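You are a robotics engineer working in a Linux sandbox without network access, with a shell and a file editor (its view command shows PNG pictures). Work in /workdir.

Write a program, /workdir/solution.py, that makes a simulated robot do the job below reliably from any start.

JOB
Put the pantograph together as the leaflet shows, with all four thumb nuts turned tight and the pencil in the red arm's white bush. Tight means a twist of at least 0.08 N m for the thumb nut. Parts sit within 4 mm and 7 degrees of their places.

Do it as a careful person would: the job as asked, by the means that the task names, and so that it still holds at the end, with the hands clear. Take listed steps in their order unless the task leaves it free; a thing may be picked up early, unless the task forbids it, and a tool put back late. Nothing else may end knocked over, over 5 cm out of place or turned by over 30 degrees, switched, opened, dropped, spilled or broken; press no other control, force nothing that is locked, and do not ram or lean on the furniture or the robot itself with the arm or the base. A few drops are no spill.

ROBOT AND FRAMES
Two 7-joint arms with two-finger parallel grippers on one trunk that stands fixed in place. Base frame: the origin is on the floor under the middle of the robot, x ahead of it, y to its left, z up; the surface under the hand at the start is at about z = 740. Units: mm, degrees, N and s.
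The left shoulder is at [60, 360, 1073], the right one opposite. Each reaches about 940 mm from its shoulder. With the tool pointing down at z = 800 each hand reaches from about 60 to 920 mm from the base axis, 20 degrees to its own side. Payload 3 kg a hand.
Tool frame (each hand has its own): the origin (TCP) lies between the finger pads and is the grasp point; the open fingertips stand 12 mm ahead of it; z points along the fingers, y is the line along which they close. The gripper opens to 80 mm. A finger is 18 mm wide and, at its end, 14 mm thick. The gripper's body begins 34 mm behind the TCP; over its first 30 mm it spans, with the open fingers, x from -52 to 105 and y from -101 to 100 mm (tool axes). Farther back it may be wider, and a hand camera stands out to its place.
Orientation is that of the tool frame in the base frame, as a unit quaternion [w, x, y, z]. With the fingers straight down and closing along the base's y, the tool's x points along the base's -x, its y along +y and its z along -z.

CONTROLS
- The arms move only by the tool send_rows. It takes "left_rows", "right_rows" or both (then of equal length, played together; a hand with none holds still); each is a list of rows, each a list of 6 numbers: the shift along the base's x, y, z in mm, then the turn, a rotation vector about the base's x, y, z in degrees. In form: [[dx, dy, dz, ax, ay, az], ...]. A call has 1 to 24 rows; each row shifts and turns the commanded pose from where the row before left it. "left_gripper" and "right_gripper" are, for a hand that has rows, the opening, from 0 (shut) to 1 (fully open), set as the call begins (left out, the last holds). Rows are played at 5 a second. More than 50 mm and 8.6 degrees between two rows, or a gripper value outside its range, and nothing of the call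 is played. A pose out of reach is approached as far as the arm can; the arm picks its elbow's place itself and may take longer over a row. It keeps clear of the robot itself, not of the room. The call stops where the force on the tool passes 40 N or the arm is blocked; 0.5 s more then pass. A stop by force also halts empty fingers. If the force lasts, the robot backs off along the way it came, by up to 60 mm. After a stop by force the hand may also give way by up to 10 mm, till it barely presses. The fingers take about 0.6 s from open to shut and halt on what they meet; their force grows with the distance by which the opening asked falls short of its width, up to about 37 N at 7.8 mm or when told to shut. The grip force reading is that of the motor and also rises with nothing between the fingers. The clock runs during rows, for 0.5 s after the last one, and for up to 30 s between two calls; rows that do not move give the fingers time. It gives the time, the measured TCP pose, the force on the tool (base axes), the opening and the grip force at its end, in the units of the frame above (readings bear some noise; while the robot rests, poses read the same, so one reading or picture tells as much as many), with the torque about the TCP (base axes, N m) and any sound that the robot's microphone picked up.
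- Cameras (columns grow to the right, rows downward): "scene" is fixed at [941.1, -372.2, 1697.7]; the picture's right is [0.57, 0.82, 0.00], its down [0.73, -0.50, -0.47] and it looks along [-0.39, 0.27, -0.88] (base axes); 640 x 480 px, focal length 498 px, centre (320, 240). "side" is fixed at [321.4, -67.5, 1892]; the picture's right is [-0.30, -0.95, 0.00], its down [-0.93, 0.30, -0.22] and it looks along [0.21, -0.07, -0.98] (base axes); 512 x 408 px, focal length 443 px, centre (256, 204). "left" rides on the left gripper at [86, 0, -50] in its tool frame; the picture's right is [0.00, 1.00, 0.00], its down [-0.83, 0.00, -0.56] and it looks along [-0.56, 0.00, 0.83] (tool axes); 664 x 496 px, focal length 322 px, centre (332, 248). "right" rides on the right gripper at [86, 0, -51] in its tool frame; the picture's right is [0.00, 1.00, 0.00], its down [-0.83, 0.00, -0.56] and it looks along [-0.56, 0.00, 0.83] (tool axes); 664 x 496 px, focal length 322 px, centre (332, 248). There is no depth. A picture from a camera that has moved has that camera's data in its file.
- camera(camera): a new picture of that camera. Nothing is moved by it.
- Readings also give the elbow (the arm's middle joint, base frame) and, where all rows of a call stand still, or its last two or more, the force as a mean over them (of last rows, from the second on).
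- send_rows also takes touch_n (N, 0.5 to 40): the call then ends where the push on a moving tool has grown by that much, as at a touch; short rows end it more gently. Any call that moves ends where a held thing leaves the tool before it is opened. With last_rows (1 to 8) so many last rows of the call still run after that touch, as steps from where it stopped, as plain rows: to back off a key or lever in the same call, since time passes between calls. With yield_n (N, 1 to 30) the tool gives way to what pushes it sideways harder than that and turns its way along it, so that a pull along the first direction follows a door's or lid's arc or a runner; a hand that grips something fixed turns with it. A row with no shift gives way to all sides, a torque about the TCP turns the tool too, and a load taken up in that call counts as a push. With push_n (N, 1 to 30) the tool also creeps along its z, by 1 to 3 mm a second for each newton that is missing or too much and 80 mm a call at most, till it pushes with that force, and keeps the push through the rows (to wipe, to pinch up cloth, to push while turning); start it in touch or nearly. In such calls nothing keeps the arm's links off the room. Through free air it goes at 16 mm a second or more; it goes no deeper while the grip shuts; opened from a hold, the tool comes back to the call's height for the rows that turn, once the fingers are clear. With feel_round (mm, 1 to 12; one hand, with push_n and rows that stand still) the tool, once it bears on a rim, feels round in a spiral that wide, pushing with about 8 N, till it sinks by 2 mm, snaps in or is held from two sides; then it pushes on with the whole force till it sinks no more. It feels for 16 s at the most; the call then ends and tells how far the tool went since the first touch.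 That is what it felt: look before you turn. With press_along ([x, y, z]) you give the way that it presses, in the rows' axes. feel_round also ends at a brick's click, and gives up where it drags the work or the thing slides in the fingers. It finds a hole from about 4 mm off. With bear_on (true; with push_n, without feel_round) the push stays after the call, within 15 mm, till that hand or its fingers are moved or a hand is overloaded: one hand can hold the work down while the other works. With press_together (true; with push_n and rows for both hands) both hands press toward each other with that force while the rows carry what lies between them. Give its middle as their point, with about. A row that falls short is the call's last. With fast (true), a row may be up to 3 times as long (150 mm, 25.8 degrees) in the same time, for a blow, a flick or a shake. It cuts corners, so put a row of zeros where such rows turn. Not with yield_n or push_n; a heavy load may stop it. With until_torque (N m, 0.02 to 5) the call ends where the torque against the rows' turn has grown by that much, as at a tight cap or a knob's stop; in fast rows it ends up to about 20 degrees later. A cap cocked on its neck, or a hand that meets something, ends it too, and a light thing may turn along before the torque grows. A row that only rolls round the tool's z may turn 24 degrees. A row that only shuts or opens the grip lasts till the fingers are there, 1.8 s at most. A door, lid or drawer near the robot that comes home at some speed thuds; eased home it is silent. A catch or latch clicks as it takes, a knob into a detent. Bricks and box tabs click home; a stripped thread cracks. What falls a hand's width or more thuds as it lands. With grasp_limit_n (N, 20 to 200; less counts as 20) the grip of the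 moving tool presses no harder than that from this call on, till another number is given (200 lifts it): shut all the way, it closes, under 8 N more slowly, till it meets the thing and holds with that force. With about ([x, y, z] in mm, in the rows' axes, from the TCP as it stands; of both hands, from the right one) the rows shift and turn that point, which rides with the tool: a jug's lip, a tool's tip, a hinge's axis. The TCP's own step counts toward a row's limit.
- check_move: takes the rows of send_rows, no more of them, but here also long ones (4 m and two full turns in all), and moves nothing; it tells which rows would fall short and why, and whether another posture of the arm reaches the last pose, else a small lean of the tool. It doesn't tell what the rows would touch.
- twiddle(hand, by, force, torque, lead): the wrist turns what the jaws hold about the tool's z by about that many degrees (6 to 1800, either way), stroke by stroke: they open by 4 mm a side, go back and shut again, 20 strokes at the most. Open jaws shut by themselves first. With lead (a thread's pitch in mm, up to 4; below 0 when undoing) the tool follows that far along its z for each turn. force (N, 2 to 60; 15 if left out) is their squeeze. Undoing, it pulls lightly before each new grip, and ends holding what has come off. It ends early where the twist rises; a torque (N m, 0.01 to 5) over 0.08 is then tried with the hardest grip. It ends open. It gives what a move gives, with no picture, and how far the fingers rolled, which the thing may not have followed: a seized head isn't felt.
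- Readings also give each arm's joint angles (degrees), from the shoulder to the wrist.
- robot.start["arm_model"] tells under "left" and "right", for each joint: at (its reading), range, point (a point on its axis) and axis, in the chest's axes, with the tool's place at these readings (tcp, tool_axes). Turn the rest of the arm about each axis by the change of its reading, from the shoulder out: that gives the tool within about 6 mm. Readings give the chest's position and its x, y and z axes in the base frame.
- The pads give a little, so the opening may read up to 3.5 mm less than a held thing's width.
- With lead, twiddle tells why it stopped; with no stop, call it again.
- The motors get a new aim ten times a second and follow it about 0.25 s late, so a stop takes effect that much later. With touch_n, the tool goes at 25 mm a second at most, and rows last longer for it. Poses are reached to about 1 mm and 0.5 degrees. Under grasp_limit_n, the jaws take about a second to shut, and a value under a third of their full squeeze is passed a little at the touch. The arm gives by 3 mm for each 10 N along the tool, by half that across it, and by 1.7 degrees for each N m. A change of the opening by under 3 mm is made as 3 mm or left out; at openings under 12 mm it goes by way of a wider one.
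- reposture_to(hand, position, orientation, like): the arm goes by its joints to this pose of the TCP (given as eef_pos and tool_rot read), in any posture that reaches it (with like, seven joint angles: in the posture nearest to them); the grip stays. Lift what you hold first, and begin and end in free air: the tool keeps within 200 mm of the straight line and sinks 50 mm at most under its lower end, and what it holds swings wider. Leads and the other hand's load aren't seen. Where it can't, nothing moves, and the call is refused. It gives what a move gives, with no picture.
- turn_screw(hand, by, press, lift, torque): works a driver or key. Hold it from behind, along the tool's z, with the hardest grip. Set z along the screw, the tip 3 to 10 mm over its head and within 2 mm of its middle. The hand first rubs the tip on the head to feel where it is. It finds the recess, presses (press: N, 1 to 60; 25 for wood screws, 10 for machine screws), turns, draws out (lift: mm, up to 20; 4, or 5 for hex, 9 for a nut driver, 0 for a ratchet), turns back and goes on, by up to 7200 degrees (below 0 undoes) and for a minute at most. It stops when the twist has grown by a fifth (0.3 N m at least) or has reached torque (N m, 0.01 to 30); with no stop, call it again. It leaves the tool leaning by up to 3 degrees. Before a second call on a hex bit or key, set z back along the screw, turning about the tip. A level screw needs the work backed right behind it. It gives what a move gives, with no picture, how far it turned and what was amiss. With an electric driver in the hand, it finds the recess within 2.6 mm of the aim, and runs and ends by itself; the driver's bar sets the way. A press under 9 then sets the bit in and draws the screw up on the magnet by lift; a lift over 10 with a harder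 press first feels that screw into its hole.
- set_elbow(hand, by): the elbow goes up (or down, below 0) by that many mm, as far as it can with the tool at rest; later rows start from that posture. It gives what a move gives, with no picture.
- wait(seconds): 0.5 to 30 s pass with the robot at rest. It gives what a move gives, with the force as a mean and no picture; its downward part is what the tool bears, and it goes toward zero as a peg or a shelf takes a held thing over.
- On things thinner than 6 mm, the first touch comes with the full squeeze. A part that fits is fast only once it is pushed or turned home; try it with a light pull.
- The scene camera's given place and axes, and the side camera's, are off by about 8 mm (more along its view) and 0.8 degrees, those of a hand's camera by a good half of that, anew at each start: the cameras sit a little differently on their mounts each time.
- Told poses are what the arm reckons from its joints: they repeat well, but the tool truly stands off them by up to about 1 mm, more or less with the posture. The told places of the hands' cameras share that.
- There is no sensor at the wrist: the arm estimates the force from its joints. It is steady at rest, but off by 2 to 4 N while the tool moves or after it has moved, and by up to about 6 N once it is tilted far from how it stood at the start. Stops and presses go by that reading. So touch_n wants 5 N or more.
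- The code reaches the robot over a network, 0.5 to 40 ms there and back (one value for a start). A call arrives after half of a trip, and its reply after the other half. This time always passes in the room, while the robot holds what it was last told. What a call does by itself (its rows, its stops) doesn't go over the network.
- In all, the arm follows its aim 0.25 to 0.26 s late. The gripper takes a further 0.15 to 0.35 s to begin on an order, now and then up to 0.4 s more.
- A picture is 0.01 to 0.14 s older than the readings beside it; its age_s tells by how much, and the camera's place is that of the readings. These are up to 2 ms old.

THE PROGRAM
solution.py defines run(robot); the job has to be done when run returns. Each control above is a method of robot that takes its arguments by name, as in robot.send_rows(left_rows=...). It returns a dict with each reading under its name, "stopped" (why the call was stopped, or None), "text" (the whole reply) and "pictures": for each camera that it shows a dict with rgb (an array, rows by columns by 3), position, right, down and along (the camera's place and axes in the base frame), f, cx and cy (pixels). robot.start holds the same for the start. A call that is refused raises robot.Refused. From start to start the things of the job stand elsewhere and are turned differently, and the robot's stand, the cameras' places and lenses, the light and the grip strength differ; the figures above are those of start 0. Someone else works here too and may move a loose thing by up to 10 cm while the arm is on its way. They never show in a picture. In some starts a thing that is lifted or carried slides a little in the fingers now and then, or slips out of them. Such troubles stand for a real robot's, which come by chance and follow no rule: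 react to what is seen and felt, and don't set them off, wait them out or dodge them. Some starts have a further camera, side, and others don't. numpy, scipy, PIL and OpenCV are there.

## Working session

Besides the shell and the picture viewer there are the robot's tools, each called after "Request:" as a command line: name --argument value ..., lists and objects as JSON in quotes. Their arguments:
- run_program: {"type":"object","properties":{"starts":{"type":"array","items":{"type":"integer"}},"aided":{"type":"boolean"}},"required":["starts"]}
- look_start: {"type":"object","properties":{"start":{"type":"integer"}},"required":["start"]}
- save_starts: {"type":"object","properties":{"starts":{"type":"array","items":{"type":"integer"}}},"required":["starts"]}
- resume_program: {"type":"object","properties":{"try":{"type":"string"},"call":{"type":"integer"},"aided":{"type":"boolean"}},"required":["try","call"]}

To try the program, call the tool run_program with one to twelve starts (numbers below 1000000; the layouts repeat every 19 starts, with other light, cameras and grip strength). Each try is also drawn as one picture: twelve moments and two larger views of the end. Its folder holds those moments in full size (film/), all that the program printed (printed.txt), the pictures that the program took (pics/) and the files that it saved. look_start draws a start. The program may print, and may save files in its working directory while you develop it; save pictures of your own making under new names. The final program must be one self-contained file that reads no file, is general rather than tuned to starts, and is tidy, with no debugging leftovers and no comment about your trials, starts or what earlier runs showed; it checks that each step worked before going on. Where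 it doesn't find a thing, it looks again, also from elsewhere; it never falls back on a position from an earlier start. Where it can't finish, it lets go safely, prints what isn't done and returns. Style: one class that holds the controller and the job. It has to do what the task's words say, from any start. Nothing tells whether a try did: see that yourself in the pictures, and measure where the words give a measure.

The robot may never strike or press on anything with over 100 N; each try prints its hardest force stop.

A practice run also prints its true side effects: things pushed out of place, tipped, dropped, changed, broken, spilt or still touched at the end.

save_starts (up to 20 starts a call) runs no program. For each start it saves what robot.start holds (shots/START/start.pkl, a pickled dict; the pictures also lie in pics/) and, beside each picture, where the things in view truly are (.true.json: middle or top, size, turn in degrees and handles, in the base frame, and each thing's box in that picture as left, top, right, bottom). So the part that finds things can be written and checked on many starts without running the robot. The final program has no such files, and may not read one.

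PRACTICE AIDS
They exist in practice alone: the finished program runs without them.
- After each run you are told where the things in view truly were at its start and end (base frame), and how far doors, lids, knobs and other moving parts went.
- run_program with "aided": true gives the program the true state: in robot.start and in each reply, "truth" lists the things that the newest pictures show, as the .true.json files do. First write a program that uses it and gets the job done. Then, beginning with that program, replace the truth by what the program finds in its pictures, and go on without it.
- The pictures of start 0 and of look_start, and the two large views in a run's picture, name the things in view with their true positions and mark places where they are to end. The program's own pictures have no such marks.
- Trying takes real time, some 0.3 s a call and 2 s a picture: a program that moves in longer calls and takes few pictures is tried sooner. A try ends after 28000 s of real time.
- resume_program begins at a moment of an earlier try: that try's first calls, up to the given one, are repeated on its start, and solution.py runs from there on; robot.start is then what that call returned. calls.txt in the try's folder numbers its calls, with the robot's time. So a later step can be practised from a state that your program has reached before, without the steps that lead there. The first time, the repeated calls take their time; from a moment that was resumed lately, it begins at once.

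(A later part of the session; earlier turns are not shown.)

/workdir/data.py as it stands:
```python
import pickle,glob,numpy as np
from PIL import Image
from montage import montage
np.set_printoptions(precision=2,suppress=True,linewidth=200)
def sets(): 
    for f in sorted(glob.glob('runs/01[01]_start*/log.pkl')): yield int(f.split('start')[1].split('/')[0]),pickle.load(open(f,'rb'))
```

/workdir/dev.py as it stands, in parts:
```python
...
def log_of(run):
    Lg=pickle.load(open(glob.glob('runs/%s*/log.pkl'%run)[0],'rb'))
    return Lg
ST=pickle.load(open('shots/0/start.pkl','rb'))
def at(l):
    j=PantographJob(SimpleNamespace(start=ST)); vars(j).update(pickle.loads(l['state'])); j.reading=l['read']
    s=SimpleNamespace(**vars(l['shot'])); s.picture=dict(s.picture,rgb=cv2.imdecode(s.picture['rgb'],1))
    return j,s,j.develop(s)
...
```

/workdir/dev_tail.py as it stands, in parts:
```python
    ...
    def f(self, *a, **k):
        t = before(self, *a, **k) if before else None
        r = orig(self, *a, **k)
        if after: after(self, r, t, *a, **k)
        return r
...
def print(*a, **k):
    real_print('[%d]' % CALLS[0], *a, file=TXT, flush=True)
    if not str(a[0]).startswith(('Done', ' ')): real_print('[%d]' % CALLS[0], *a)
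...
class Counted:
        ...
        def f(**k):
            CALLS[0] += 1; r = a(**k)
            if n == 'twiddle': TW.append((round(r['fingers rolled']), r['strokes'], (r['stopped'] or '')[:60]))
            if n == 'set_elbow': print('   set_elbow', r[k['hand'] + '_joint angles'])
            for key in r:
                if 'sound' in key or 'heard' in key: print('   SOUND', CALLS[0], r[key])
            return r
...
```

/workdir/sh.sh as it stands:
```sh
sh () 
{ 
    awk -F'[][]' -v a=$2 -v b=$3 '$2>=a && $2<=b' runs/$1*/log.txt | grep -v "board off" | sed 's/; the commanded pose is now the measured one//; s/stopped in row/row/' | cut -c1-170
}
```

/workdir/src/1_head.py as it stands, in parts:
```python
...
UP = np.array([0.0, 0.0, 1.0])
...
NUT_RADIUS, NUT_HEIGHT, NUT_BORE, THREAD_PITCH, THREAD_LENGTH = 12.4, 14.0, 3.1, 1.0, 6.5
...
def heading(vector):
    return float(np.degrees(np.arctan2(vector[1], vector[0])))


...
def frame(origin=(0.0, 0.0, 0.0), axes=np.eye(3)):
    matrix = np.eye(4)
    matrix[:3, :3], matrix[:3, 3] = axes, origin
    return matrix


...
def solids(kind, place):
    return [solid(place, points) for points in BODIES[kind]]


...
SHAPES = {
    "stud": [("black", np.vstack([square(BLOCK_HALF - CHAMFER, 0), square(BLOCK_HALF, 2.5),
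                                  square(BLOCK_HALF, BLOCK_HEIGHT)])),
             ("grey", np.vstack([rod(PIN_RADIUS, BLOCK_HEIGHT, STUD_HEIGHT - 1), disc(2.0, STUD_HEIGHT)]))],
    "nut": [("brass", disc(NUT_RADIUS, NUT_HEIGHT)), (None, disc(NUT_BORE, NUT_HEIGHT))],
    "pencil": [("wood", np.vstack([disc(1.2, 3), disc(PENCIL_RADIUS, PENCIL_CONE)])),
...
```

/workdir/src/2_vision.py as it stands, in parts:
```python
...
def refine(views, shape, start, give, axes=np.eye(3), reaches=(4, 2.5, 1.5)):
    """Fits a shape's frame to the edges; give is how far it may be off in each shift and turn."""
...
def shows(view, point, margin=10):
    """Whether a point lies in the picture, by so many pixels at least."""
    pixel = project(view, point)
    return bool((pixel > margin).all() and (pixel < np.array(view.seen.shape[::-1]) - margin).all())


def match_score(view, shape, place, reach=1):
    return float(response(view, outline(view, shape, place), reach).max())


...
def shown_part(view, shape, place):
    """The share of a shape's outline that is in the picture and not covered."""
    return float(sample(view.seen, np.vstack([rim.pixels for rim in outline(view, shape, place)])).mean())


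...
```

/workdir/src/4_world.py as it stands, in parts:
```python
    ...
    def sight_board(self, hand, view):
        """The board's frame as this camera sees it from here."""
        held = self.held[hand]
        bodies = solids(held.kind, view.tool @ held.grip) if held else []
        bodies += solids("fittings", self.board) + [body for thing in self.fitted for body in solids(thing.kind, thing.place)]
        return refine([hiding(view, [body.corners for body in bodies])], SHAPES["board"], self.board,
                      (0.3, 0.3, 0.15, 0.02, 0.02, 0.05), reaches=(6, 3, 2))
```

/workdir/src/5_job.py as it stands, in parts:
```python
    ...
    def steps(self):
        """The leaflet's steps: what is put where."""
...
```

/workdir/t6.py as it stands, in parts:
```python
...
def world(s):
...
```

```bash
cd /workdir && ls runs/014_start46; sed -n '60,70p' runs/014_start46/calls.txt | cut -c1-400; echo; sed -n '296,308p' runs/014_start54/calls.txt | cut -c1-300; python - <<'E'
from dev import *
Lg=log_of('014_start43')
for l in Lg:
    if 330<l['call']<375: print(l['call'],l['shot'].hand,l['why'][-3:-1],l['shot'].tool[:3,3], [ (t.kind,np.round(t.place[:3,3])) for t in pickle.loads(l['state'])['loose']], (lambda p:(p.hand,p.use,np.round(p.pose),round(p.cost,1)))(pickle.loads(l['state'])['plan']))
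print(ST['arm_model']['right'])
E
```

```text
calls.txt
film
film.png
log.pkl
log.txt
pics
printed.txt
solution.py
60 116.6 s send_rows
61 117.8 s send_rows
62 119.5 s send_rows
63 122.7 s send_rows
64 124.1 s set_elbow
65 124.9 s send_rows
66 125.6 s send_rows
67 126.3 s send_rows
68 127.1 s send_rows
69 128.2 s send_rows
70 131.3 s send_rows

296 474.1 s send_rows
297 475.8 s send_rows
298 478.0 s send_rows
299 478.7 s send_rows
300 479.4 s send_rows
301 480.2 s send_rows
302 480.9 s send_rows
303 481.6 s send_rows
304 482.3 s send_rows
305 483.0 s send_rows
306 483.7 s send_rows
307 484.4 s send_rows
308 486.8 s send_rows
331 right ['inspect', 'photograph'] [397.86 -66.04 853.35] [('pencil', array([389., -34., 763.]))] ('right', 'drag', array([398., -66., 783.,   0.,  -0.,  15.]), np.float64(24.5))
342 left ['inspect', 'photograph'] [404.29 -92.26 838.55] [('pencil', array([396., -60., 763.]))] ('left', 'upend', array([404., -92., 769.,   0.,  -0., -76.]), np.float64(6.6))
345 right ['inspect', 'photograph'] [404.89 -87.46 853.41] [('pencil', array([396., -55., 763.]))] ('right', 'drag', array([404., -88., 783.,   0.,  -0.,  15.]), np.float64(23.5))
348 left ['inspect', 'photograph'] [403.96 -89.04 838.08] [('pencil', array([396., -57., 763.]))] ('left', 'upend', array([404., -90., 769.,   0.,  -0., -76.]), np.float64(30.6))
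351 right ['inspect', 'photograph'] [404.34 -86.98 852.65] [('pencil', array([396., -55., 763.]))] ('right', 'drag', array([404., -88., 783.,   0.,  -0.,  15.]), np.float64(23.6))
354 left ['inspect', 'photograph'] [404.4  -88.78 838.12] [('pencil', array([396., -57., 763.]))] ('left', 'upend', array([404., -89., 769.,   0.,  -0., -76.]), np.float64(30.6))
357 right ['inspect', 'photograph'] [403.33 -87.24 853.56] [('pencil', array([396., -55., 763.]))] ('right', 'drag', array([404., -88., 783.,   0.,  -0.,  15.]), np.float64(23.6))
360 left ['inspect', 'photograph'] [404.21 -89.1  838.67] [('pencil', array([396., -57., 763.]))] ('left', 'upend', array([404., -90., 769.,   0.,  -0., -76.]), np.float64(30.6))
363 right ['inspect', 'photograph'] [404.76 -88.7  852.76] [('pencil', array([396., -56., 763.]))] ('right', 'drag', array([405., -88., 783.,   0.,  -0.,  14.]), np.float64(23.6))
366 left ['inspect', 'photograph'] [404.23 -89.13 838.36] [('pencil', array([396., -57., 763.]))] ('left', 'upend', array([404., -90., 769.,   0.,  -0., -76.]), np.float64(30.6))
369 right ['inspect', 'photograph'] [404.02 -86.91 853.19] [('pencil', array([396., -56., 763.]))] ('right', 'drag', array([405., -88., 783.,   0.,  -0.,  15.]), np.float64(23.6))
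372 left ['inspect', 'photograph'] [403.88 -89.67 838.63] [('pencil', array([396., -57., 763.]))] ('left', 'upend', array([404., -90., 769.,   0.,  -0., -76.]), np.float64(30.6))
374 left ['inspect', 'photograph'] [405.1  -87.65 852.7 ] [('pencil', array([396., -56., 763.]))] ('left', 'drag', array([405., -88., 783.,   0.,  -0.,  15.]), np.float64(23.9))
{'at': [-6.87, -19.33, -0.41, 135.83, -0.17, 63.41, -7.28], 'range': [[-164.0, 164.0], [-99.0, 99.0], [-164.0, 164.0], [6.0, 174.0], [-164.0, 164.0], [-33.0, 179.0], [-209.0, 119.0]], 'point': [[60.0, -360.0, 0.0], [60.0, -360.0, 0.0], [-43.8, -347.5, 298.2], [33.4, -357.4, 325.5], [410.8, -405.2, 228.0], [410.8, -405.2, 228.0], [498.3, -416.3, 121.1]], 'axis': [[0.0, 0.0, 1.0], [0.1196, 0.9928, 0.0], [-0.3286, 0.0396, 0.9436], [0.1263, 0.992, 0.0024], [0.8879, -0.112, -0.4462], [0.125, 0.9922, -0.0002], [0.0016, -0.0004, -1.0]], 'slides': [False, False, False, False, False, False, False], 'tcp': [498.5, -416.3, 21.1], 'tool_axes': [[-1.0, -0.0018, -0.0016], [-0.0018, 1.0, -0.0004], [0.0016, -0.0004, -1.0]]}
```

```bash
cd /workdir && source sh.sh; sh 014_start42 225 400 | cut -c1-150; python - <<'E'
from dev import *
Lg=log_of('014_start42')
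for l in Lg:
    if 200<l['call']<400: print(l['call'],l['shot'].hand,l['why'][-3:-2],np.round(l['shot'].tool[:3,3]), l['read']['left_joint angles'], l['read']['right_joint angles'])
E
```

```text
[226]   366s lowered, left 2.0 [-0.   0.6  0.   0.2  0.2] F [0.9, -0.4, 0.8] row 10 (right
[229]   369s in place True [-0.3 -0.  -1.5 -0.1 -0.7 -0. ] 0.83
[229] Done: the thumb nut on the left stud
[231]    set_elbow [-94.3, -5.3, 119.3, 163.5, 19.0, 14.8, -38.5]
[232]   375s grasp nut right [ 390.8 -238.2  755.3    0.    -0.    45. ] fit w 24.8 35.8 cost 3.9 score 0.87 J3 119
[238]   383s lowered, left -0.6 [ 0.6 -0.1  0.1  0.1  0. ] F [0.5, 0.1, 1.1] 
[239]   385s closed 23.5 44.8
[242]    set_elbow [-129.8, -25.8, 160.3, 127.5, 17.7, 29.0, -43.7]
[243]   390s grip change [-0.   0.6  0.1  0.1  0.1  0. ] score 0.63 open 23.5
[249]   397s lowered, left 2.8 [-0.2 -0.3  0.2  0.3  0.1] F [-0.1, 0.7, 1.3] row 9 (right 
[252]   400s in place True [-0.2 -0.4 -1.1  0.9 -0.8  0. ] 0.85
[252] Done: the thumb nut on the right stud
[254]    set_elbow [-149.3, 7.1, 124.9, 173.5, -29.2, 11.9, 4.3]
[255]   405s grasp nut right [ 341.9 -435.3  755.3    0.    -0.    -0. ] fit w 24.8 35.8 cost 4.6 score 0.86 J3 125
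[260] the thumb nut on the near stud: the right hand does not reach the nut
[263]    set_elbow [-149.1, 7.4, 124.5, 173.6, -29.0, 12.0, -26.0]
[264]   415s grasp nut right [ 341.9 -435.   755.3    0.    -0.    30. ] fit w 24.8 35.8 cost 4.7 score 0.86 J3 124
[268]   418s STOP row 1 (right hand): the arm was blocked (arm near the robot's body)
[268] the thumb nut on the near stud: the right hand does not reach the nut
[271]    set_elbow [-94.1, 1.7, 74.3, 173.8, -14.8, 5.8, -35.3]
[273]   424s grasp nut right [ 342.2 -434.7  755.3    0.    -0.   -30. ] fit w 24.8 35.8 cost 4.7 score 0.87 J3 112
[277]   428s STOP row 1 (right hand): the arm was blocked (arm near the robot's body)
[277] the thumb nut on the near stud: the right hand does not reach the nut
[280]    set_elbow [-104.4, 2.1, 83.8, 173.5, -18.0, 6.7, 27.1]
[282]   434s grasp nut right [ 342.1 -435.4  755.3    0.    -0.    60. ] fit w 24.8 35.8 cost 4.8 score 0.87 J3 105
[287]   441s lowered, left 0.5 [ 0.6  0.6 -0.3  0.3  0. ] F [0.2, 0.1, 1.3] 
[288]   442s closed 23.8 45.2
[291]    set_elbow [-108.8, -25.8, 151.4, 130.2, 24.5, 29.5, -51.7]
[292]   449s grip change [-0.   0.6 -1.  -0.1  0.1  0. ] score 0.65 open 23.8
[298]   456s lowered, left 3.3 [ 0.  -0.7 -0.   0.2  0.1] F [0.3, -0.9, 2.8] row 7 (right 
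[301]   459s in place True [ 0.1 -0.4 -1.6  0.7 -0.3 -0. ] 0.82
[301] Done: the thumb nut on the near stud
[303]    set_elbow [-143.9, -17.7, 161.4, 140.1, 13.7, 23.9, 37.1]
[304]   466s grasp pencil right [ 523.1 -231.5  754.     0.    -0.   -32.6] move w 7.6 18.6 cost 22.3 score 0.56 J3 161
[308]   472s lowered, left 0.9 [ 0.2 -0.4 -0.   0.3 -0.1] F [0.1, -0.5, 0.9] 
[309]   474s closed 6.6 44.9
[310]   475s set down right
[312]    set_elbow [-115.2, -18.2, 158.8, 149.1, 25.4, 15.2, -85.4]
[313]   485s lowered, left 1.5 [-0.3  0.4 -0.1  0.1 -0.2] F [0.7, -0.4, 0.8] row 17 (right
[317]    set_elbow [-162.2, 36.8, 135.8, 159.5, -31.3, 53.1, 0.2]
[319]   499s grasp pencil left [ 399.4 -111.8  768.5    0.    -0.   -75.1] upend w 16.0 27.0 cost 5.1 score 0.69 J3 23
[325]   508s lowered, left 0.4 [ 0.2  0.1  0.4 -0.   0.1] F [-0.1, -1.1, 0.0] 
[326]   509s closed 14.7 45.2
[329]    set_elbow [-127.2, 23.1, 145.6, 158.7, 39.6, 34.2, -85.9]
[333] the pencil in the bush: the right hand did not get to its goal
[335]    set_elbow [-161.2, 37.2, 134.8, 159.6, -32.0, 53.2, 0.8]
[335]   522s set down left
[337]   528s lowered, left 2.1 [ 0.2 -0.   0.   0.  -0.2] F [0.3, -1.2, 0.1] row 18 (left 
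[341]   532s grasp pencil left [ 398.4 -114.3  768.5    0.    -0.   -75.5] upend w 16.0 27.0 cost 13.1 score 0.71 J3 23
[343]   536s lowered, left 0.1 [ 0.4 -0.6 -0.3  0.  -0.1] F [-0.1, -1.6, -0.7] 
[344]   538s closed 14.7 44.8
[347]    set_elbow [-96.8, 50.8, 104.3, 159.8, -26.4, 31.1, -38.6]
[351] the pencil in the bush: the right hand did not get to its goal
[353]    set_elbow [-160.4, 37.3, 134.4, 159.4, -33.2, 53.7, 2.1]
[353]   550s set down left
[355]   556s lowered, left 1.9 [-0.3 -0.5  0.2  0.1 -0. ] F [-1.9, -2.3, -1.5] row 17 (left 
[359]   560s grasp pencil left [ 397.9 -114.7  768.5    0.    -0.   -75.1] upend w 16.0 27.0 cost 21.0 score 0.68 J3 23
[365]   568s lowered, left -0.9 [ 0.1 -0.9  0.1 -0.1  0. ] F [-0.4, -0.8, -0.5] 
[367]   570s closed 14.7 44.2
[370]    set_elbow [-108.3, 33.1, 122.9, 160.6, 15.0, 28.5, -68.0]
[374] the pencil in the bush: the right hand did not get to its goal
[376]    set_elbow [-160.9, 37.4, 134.8, 159.4, -32.4, 53.7, 1.4]
[376]   583s set down left
[378]   588s lowered, left 1.6 [-0.2  0.1 -0.2 -0.3 -0. ] F [-0.5, -0.7, 1.7] 
[379]   590s STOP row 1 (left hand): the force on the tool passed its limit at 40 N (the readings are from after the stop)
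[382]   592s grasp pencil left [ 397.9 -114.4  768.5    0.    -0.   -75.6] upend w 16.0 27.0 cost 29.0 score 0.68 J3 23
[388]   600s lowered, left -0.7 [ 0.6  0.2  0.  -0.3 -0. ] F [-0.4, -0.8, -0.4] 
[389]   601s closed 14.7 45.1
[390] the pencil in the bush: the right hand found no clear way
[390]   603s set down left
[392]   609s lowered, left 2.1 [-0.1  0.1  0.   0.  -0.2] F [0.0, -1.3, -0.1] row 18 (left 
[397]    set_elbow [-91.5, -6.6, 130.0, 153.0, 13.4, 23.2, 11.5]
[398]   622s grasp pencil right [ 394.6 -114.8  782.8    0.    -0.    14. ] drag w [-10.9  43.7   0. ] 30 cost 23.5 score 0.68 J3 130
[400]   626s lowered, left 0.6 [-0.1 -0.2 -0.2 -0.1 -0.1] F [-0.1, -0.8, 0.8] 
201 right ['bring_over'] [610. -19. 820.] [-17.3, -28.0, -6.7, 161.0, -4.4, 47.1, -20.2] [-127.2, -39.7, 157.4, 103.8, 22.1, 40.8, -41.4]
210 right ['is_in_place'] [608. -20. 869.] [-17.3, -28.0, -6.7, 161.0, -4.4, 47.1, -20.2] [-111.2, -40.0, 138.7, 104.1, 34.1, 48.7, -48.7]
213 right ['inspect'] [ 410. -365.  825.] [-17.3, -28.0, -6.7, 161.0, -4.4, 47.1, -20.2] [-104.3, -7.9, 110.7, 163.3, 28.5, 15.7, -20.6]
220 right ['bring_over'] [536.  56. 821.] [-17.3, -28.0, -6.7, 161.0, -4.4, 47.1, -20.2] [-116.1, -37.9, 156.1, 107.4, 22.7, 39.5, -47.5]
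229 right ['is_in_place'] [536.  55. 871.] [-17.3, -28.0, -6.7, 161.0, -4.4, 47.1, -20.2] [-101.1, -37.7, 138.7, 107.2, 32.9, 47.8, -54.1]
232 right ['inspect'] [ 391. -238.  825.] [-17.3, -28.0, -6.8, 161.0, -4.5, 47.1, -20.2] [-94.3, -5.3, 119.3, 163.5, 19.0, 14.8, -38.5]
243 right ['bring_over'] [536. -95. 820.] [-17.3, -28.0, -6.8, 161.0, -4.4, 47.1, -20.2] [-129.8, -25.8, 160.3, 127.5, 17.7, 29.0, -43.7]
252 right ['is_in_place'] [536. -95. 871.] [-17.3, -28.0, -6.8, 161.0, -4.4, 47.1, -20.1] [-106.4, -24.6, 136.1, 127.2, 28.8, 38.1, -51.3]
255 right ['inspect'] [ 342. -436.  825.] [-17.3, -28.0, -6.8, 161.1, -4.4, 47.1, -20.1] [-149.3, 7.1, 124.9, 173.5, -29.2, 11.9, 4.3]
264 right ['inspect'] [ 341. -436.  826.] [-17.3, -28.1, -6.8, 161.1, -4.4, 47.1, -20.1] [-149.1, 7.4, 124.5, 173.6, -29.0, 12.0, -26.0]
273 right ['inspect'] [ 341. -435.  825.] [-17.3, -28.0, -6.8, 161.0, -4.4, 47.1, -20.1] [-139.1, 9.0, 112.2, 172.7, -38.5, 13.6, 40.9]
282 right ['inspect'] [ 341. -435.  825.] [-17.3, -28.0, -6.8, 161.0, -4.4, 47.1, -20.1] [-133.7, 11.1, 104.9, 172.0, -45.0, 15.3, -44.7]
292 right ['bring_over'] [462. -18. 820.] [-17.3, -28.0, -6.8, 161.1, -4.4, 47.1, -20.1] [-108.8, -25.8, 151.4, 130.2, 24.5, 29.5, -51.7]
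301 right ['is_in_place'] [463. -20. 871.] [-17.3, -28.0, -6.8, 161.0, -4.5, 47.1, -20.1] [-94.1, -21.9, 135.5, 130.8, 25.5, 36.5, -52.2]
304 right ['inspect'] [ 524. -231.  823.] [-17.3, -28.0, -6.8, 161.0, -4.4, 47.1, -20.1] [-143.9, -17.7, 161.4, 140.1, 13.7, 23.9, 37.1]
319 left ['inspect'] [ 396. -114.  838.] [31.5, 28.4, 22.9, 119.9, -18.2, 35.2, -8.1] [-162.2, 36.9, 135.7, 159.5, -31.4, 53.2, 0.2]
341 left ['inspect'] [ 397. -114.  838.] [31.9, 28.4, 22.6, 119.7, -18.8, 35.5, -7.7] [-161.1, 37.3, 134.8, 159.6, -32.1, 53.3, 0.9]
359 left ['inspect'] [ 397. -115.  838.] [31.8, 28.4, 22.7, 119.8, -18.8, 35.0, -7.5] [-160.3, 37.4, 134.3, 159.4, -33.3, 53.8, 2.1]
382 left ['inspect'] [ 397. -114.  838.] [31.7, 28.5, 22.7, 119.6, -18.8, 35.3, -7.6] [-160.8, 37.4, 134.7, 159.4, -32.5, 53.8, 1.4]
398 right ['inspect'] [ 397. -115.  853.] [-16.6, -28.6, -7.5, 161.5, -5.1, 47.0, -19.5] [-91.5, -6.6, 130.0, 153.0, 13.4, 23.2, 11.5]
```

```bash
cd /workdir && source sh.sh; sh 014_start44 95 150 | cut -c1-150; echo; sh 014_start48 45 100 | cut -c1-150; grep -h "slipped" runs/01[2-4]*/printed.txt | head; tail -30 runs/014_start44/printed.txt | cut -c1-250
```

```text
[95]   164s set down right
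[97]   171s lowered, left 2.0 [ 0.5  0.2 -0.1 -0.2 -0.1] F [0.3, -1.0, 1.0] row 17 (right
[101]   180s grasp stud right [ 547.3 -111.4  778.8    0.    -0.   -23.4] fit w 16.0 27.0 cost 4.3 score 0.60 J3 -4
[105]   187s lowered, left -0.1 [-0.   0.5 -0.5 -0.  -0.4] F [-0.2, 0.7, 2.5] 
[106]   188s closed 15.1 34.2
[108] the stud in the near pocket: the stud slipped out of the fingers
[109] the stud in the near pocket: no stud can be gripped
[109]   192s SEARCH stud [594.2 -46.  849.3]
[114]   208s grasp stud left [563.  -91.4 778.8   0.   -0.  -17.3] fit w 16.0 27.0 cost 4.1 score 0.60 J3 4
[118]   216s lowered, left -0.4 [-0.2 -0.4  0.   0.  -0.3] F [0.2, -2.2, 1.4] 
[119]   217s closed 15.1 33.7
[122]   220s grip change [-0.7  0.  -0.5 -0.   1.7 -0. ] score 0.41 open 15.1
[128]   229s lowered, left 3.6 [ 0.6  0.2  0.3 -0.3 -0.1] F [0.1, -0.8, 1.0] row 13 (left 
[131]   232s in place True [-0.9 -0.3  1.  -0.2 -0.1  0.2] 0.62
[131] Done: the stud in the near pocket
[133]   235s grasp plain arm left [551.7 383.7 763.8   0.   -0.  -10.1] fit w 18.0 29.0 cost 3.8 score 0.92 J3 -4
[139]   243s lowered, left 0.1 [-0.5 -0.1 -0.1  0.   0.3] F [-0.4, -0.4, 2.0] 
[140]   244s closed 17.3 34.0
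[143]   249s grip change [-0.5  0.   0.6  0.  -0.1  0.2] score 0.53 open 17.3
[149]   259s lowered, left -0.1 [ 0.1  0.9  0.4  0.  -0.1] F [2.3, -2.9, 3.2] 

[47]   96s lowered, left 2.5 [-0.4  0.2 -0.2 -0.3 -0.1] F [1.1, -1.5, 3.0] row 12 (left 
[50]   99s in place True [-1.2  0.   0.3 -0.4 -0.6 -0.1] 0.57
[50] Done: the stud in the far pocket
[52]   102s grasp stud left [ 579.6 -112.6  764.1    0.    -0.   -28.3] fit w 16.0 27.0 cost 4.4 score 0.83 J3 2
[55]   110s lowered, left -0.6 [-0.1  0.6  0.1 -0.   0.2] F [-1.3, -0.5, 2.7] 
[56]   111s closed 15.2 21.6
[58] the stud in the left pocket: the stud slipped out of the fingers
[62]   125s grasp stud right [716.  -90.1 776.1   0.   -0.    0. ] move w 6.0 17.0 cost 14.3 score 0.64 J3 -0
[68]   134s lowered, left -0.3 [ 0.   0.  -0.1 -0.5  0. ] F [-0.6, -3.1, 0.7] 
[69]   135s closed 5.1 20.9
[70]   137s set down right
[72]   144s lowered, left 1.4 [ 0.   0.4 -0.1  0.1  0. ] F [-0.4, -1.2, 2.8] row 18 (right
[77]   156s grasp stud left [497.7  37.6 778.7   0.   -0.   24. ] fit w 16.0 27.0 cost 4.2 score 0.63 J3 10
[81]   165s lowered, left -0.1 [ 0.1 -0.1  0.1 -0.1  0.2] F [1.2, 0.1, 2.4] 
[82]   166s closed 15.2 20.8
[85]   172s grip change [-0.5  0.2 -0.  -0.1  1.2  0. ] score 0.40 open 15.2
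[91]   179s lowered, left 10.1 [ 0.2 -0.1  0.1  0.1  0.1] F [-1.0, -1.6, 0.6] row 7 (left h
[92]   186s FEEL row 3 (left hand): it sank and bears again, or is held from two sides
[93]   188s lowered, left 3.0 [ 0.2  0.   0.2  0.  -0.1] F [0.8, 0.1, 2.0] row 4 (left h
[96]   190s in place True [ 0.4  0.3  2.1  0.2 -0.7 -0.3] 0.51
[96] Done: the stud in the left pocket
[98]   194s grasp stud left [620.4 108.1 778.7   0.   -0.   -8.9] fit w 16.0 27.0 cost 4.2 score 0.71 J3 10
[108] the stud in the near pocket: the stud slipped out of the fingers
[58] the stud in the left pocket: the stud slipped out of the fingers
[108] the stud in the near pocket: the stud slipped out of the fingers
[109] the stud in the near pocket: no stud can be gripped
[348] pictures 58 calls 348 real 767
```

```bash
cd /workdir && python - <<'E'
from t6 import *
for s in range(19):
    j=world(s); c=solids('leaflet',j.leaflet)[0].corners
    print(s,'T',np.round(j.board[:2,3]),'leaflet x',c[:,0].min().round(),c[:,0].max().round(),'y',c[:,1].min().round(),c[:,1].max().round(),
      'small',[np.round(f([t.place[:2,3] for t in j.loose if 'arm' not in t.kind],0)) for f in (np.min,np.max)],'arms',[np.round(f([t.place[:2,3] for t in j.loose if 'arm' in t.kind],0)) for f in (np.min,np.max)], [round(heading(t.place[:3,0])) for t in j.loose if t.kind=='red arm'])
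E
```

```text
0 T [513. -20.] leaflet x 768.0 980.0 y -290.0 138.0 small [array([ 383., -437.]), array([ 747., -106.])] arms [array([530., 243.]), array([531., 375.])] [-1]
1 T [413. 180.] leaflet x 618.0 906.0 y -133.0 325.0 small [array([ 260., -288.]), array([555.,  31.])] arms [array([531., 408.]), array([569., 534.])] [17]
2 T [613. 130.] leaflet x 821.0 1041.0 y -155.0 276.0 small [array([ 464., -313.]), array([869., -41.])] arms [array([671., 393.]), array([720., 516.])] [-22]
3 T [413.  80.] leaflet x 654.0 902.0 y -175.0 268.0 small [array([ 289., -416.]), array([626.,  51.])] arms [array([488., 379.]), array([557., 491.])] [-32]
4 T [463. -20.] leaflet x 660.0 894.0 y -284.0 153.0 small [array([ 342., -479.]), array([ 583., -238.])] arms [array([527., 245.]), array([578., 367.])] [-22]
5 T [463.  30.] leaflet x 679.0 941.0 y -147.0 301.0 small [array([ 315., -434.]), array([656., -73.])] arms [array([430., 330.]), array([493., 446.])] [28]
6 T [590. -10.] leaflet x 836.0 1041.0 y -335.0 89.0 small [array([ 455., -446.]), array([801., -18.])] arms [array([528., 254.]), array([551., 384.])] [-10]
7 T [513. 130.] leaflet x 725.0 937.0 y -91.0 337.0 small [array([ 378., -396.]), array([702.,  -6.])] arms [array([560., 382.]), array([565., 514.])] [-2]
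8 T [613.  80.] leaflet x 775.0 1089.0 y -111.0 353.0 small [array([ 487., -402.]), array([ 918., -135.])] arms [array([522., 304.]), array([532., 435.])] [-5]
9 T [563.  30.] leaflet x 796.0 1001.0 y -257.0 167.0 small [array([ 411., -455.]), array([ 802., -115.])] arms [array([573., 302.]), array([632., 420.])] [-27]
10 T [563. 130.] leaflet x 742.0 962.0 y -128.0 303.0 small [array([ 422., -298.]), array([822., 123.])] arms [array([465., 349.]), array([486., 479.])] [-9]
11 T [463. 130.] leaflet x 679.0 947.0 y 8.0 459.0 small [array([ 311., -362.]), array([675.,  52.])] arms [array([381., 402.]), array([455., 512.])] [-34]
12 T [513. 130.] leaflet x 733.0 1001.0 y -121.0 330.0 small [array([ 367., -328.]), array([ 804., -106.])] arms [array([598., 386.]), array([668., 498.])] [-32]
13 T [513. -20.] leaflet x 757.0 984.0 y -321.0 113.0 small [array([ 443., -476.]), array([771., -38.])] arms [array([606., 221.]), array([640., 349.])] [15]
14 T [563.  80.] leaflet x 796.0 1001.0 y -207.0 217.0 small [array([ 497., -412.]), array([ 797., -133.])] arms [array([482., 327.]), array([532., 449.])] [-22]
15 T [463. -20.] leaflet x 626.0 894.0 y -326.0 125.0 small [array([ 324., -494.]), array([ 735., -239.])] arms [array([578., 210.]), array([631., 331.])] [-24]
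16 T [513. 130.] leaflet x 739.0 980.0 y -10.0 431.0 small [array([ 338., -364.]), array([784., -51.])] arms [array([430., 390.]), array([435., 522.])] [-2]
17 T [413. 180.] leaflet x 635.0 897.0 y -44.0 404.0 small [array([ 273., -298.]), array([593., 179.])] arms [array([424., 433.]), array([494., 545.])] [32]
18 T [463. 130.] leaflet x 684.0 966.0 y -26.0 430.0 small [array([ 317., -347.]), array([707., 102.])] arms [array([436., 415.]), array([473., 542.])] [16]
```

```bash
cd /workdir && cat > t14.py <<'E'
from dev import *
S=pickle.load(open('set_placed.pkl','rb'))
def ev(j,s,v,kind,seat):
    e=j.sight_board(s.hand,v)@inv(j.board)@seat
    p=refine([v],SHAPES[kind],e,(0.4,0.4,3,1,1,0.5),reaches=(6,3,2))
    return match_score(v,SHAPES[kind],p),match_score(v,[(None,c) for _,c in SHAPES[kind]],p),norm((p-e)[:3,3]),shown_part(v,SHAPES[kind],p)
R={}
for l in S:
    j,s,v=at(l); G=j.steps(); n=len(j.fitted); g=G[n]
    def seat(g): return g.seats[0] if g.kind!='nut' or l['run'].startswith('014') else frame(-THREAD_LENGTH*UP)@g.seats[0]
    R.setdefault((g.kind,'pos'),[]).append(ev(j,s,v,g.kind,seat(g))+(l['run'],l['call']))
    if n+1<len(G):
        g=G[n+1]
        if shows(v,g.seats[0][:3,3]): R.setdefault((g.kind,'neg'),[]).append(ev(j,s,v,g.kind,seat(g))+(l['run'],l['call']))
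for k in sorted(R):
    a=np.array([r[:4] for r in R[k]]); print(k,len(a)); 
    for i,n in enumerate(('score','edge','dist','shown')): print('   ',n,np.round(np.percentile(a[:,i],[0,10,50,90,100]),2))
    w=(min if k[1]=='pos' else max)(R[k],key=lambda r:r[0]); print('    worst',w[4:])
E
python t14.py
```

```text
('nut', 'neg') 30
    score [-0.03 -0.    0.03  0.12  0.15]
    edge [-0.04 -0.    0.05  0.16  0.26]
    dist [0.33 0.39 0.96 2.57 3.16]
    shown [0.26 0.3  1.   1.   1.  ]
    worst ('014_start43', 184)
('nut', 'pos') 32
    score [0.69 0.76 0.84 0.92 0.93]
    edge [0.76 0.79 0.86 0.92 0.94]
    dist [0.16 0.4  0.77 1.14 1.42]
    shown [1. 1. 1. 1. 1.]
    worst ('013_start1', 339)
('pencil', 'neg') 3
    score [0.04 0.04 0.05 0.07 0.08]
    edge [0.05 0.05 0.05 0.09 0.1 ]
    dist [0.5  0.6  1.   1.18 1.23]
    shown [0.71 0.77 1.   1.   1.  ]
    worst ('014_start46', 363)
('pencil', 'pos') 7
    score [0.36 0.39 0.43 0.47 0.49]
    edge [0.51 0.53 0.56 0.65 0.69]
    dist [0.29 0.79 1.8  2.43 2.44]
    shown [1. 1. 1. 1. 1.]
    worst ('014_start44', 346)
('plain arm', 'neg') 10
    score [-0.06 -0.06 -0.03 -0.    0.  ]
    edge [-0.05 -0.04 -0.02  0.    0.01]
    dist [0.13 0.29 0.47 1.19 1.69]
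    shown [0.53 0.6  0.66 0.69 0.71]
    worst ('014_start43', 109)
('plain arm', 'pos') 10
    score [0.5  0.52 0.54 0.58 0.62]
    edge [0.66 0.66 0.68 0.72 0.73]
    dist [0.7  0.74 0.97 1.48 1.91]
    shown [0.84 0.84 0.85 0.86 0.86]
    worst ('014_start45', 136)
('red arm', 'neg') 9
    score [-0.05 -0.04 -0.03 -0.02 -0.01]
    edge [-0.05 -0.05 -0.03 -0.01  0.02]
    dist [0.7  0.72 0.92 1.4  1.61]
    shown [0.82 0.84 0.85 0.87 0.88]
    worst ('014_start49', 147)
('red arm', 'pos') 9
    score [0.73 0.73 0.76 0.79 0.81]
    edge [0.73 0.73 0.76 0.77 0.78]
    dist [0.52 0.6  0.74 0.94 1.16]
    shown [0.84 0.84 0.85 0.86 0.87]
    worst ('014_start45', 179)
('short arm', 'neg') 19
    score [-0.07 -0.07 -0.01  0.    0.01]
    edge [-0.1  -0.08 -0.03 -0.    0.01]
    dist [0.27 0.4  0.61 1.4  2.3 ]
    shown [0.64 0.66 0.76 0.89 0.95]
    worst ('014_start49', 168)
('short arm', 'pos') 18
    score [0.4  0.42 0.48 0.53 0.58]
    edge [0.58 0.6  0.63 0.67 0.69]
    dist [0.23 0.45 0.91 1.26 1.63]
    shown [1. 1. 1. 1. 1.]
    worst ('014_start45', 197)
('stud', 'neg') 32
    score [0.01 0.06 0.09 0.14 0.28]
    edge [0.03 0.13 0.19 0.28 0.55]
    dist [0.17 0.75 3.34 6.54 6.79]
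    shown [0.35 0.48 1.   1.   1.  ]
    worst ('014_start42', 66)
('stud', 'pos') 43
    score [0.51 0.54 0.61 0.65 0.69]
    edge [0.66 0.72 0.75 0.77 0.79]
    dist [0.05 0.21 0.37 0.59 1.15]
    shown [1. 1. 1. 1. 1.]
    worst ('014_start45', 50)
```

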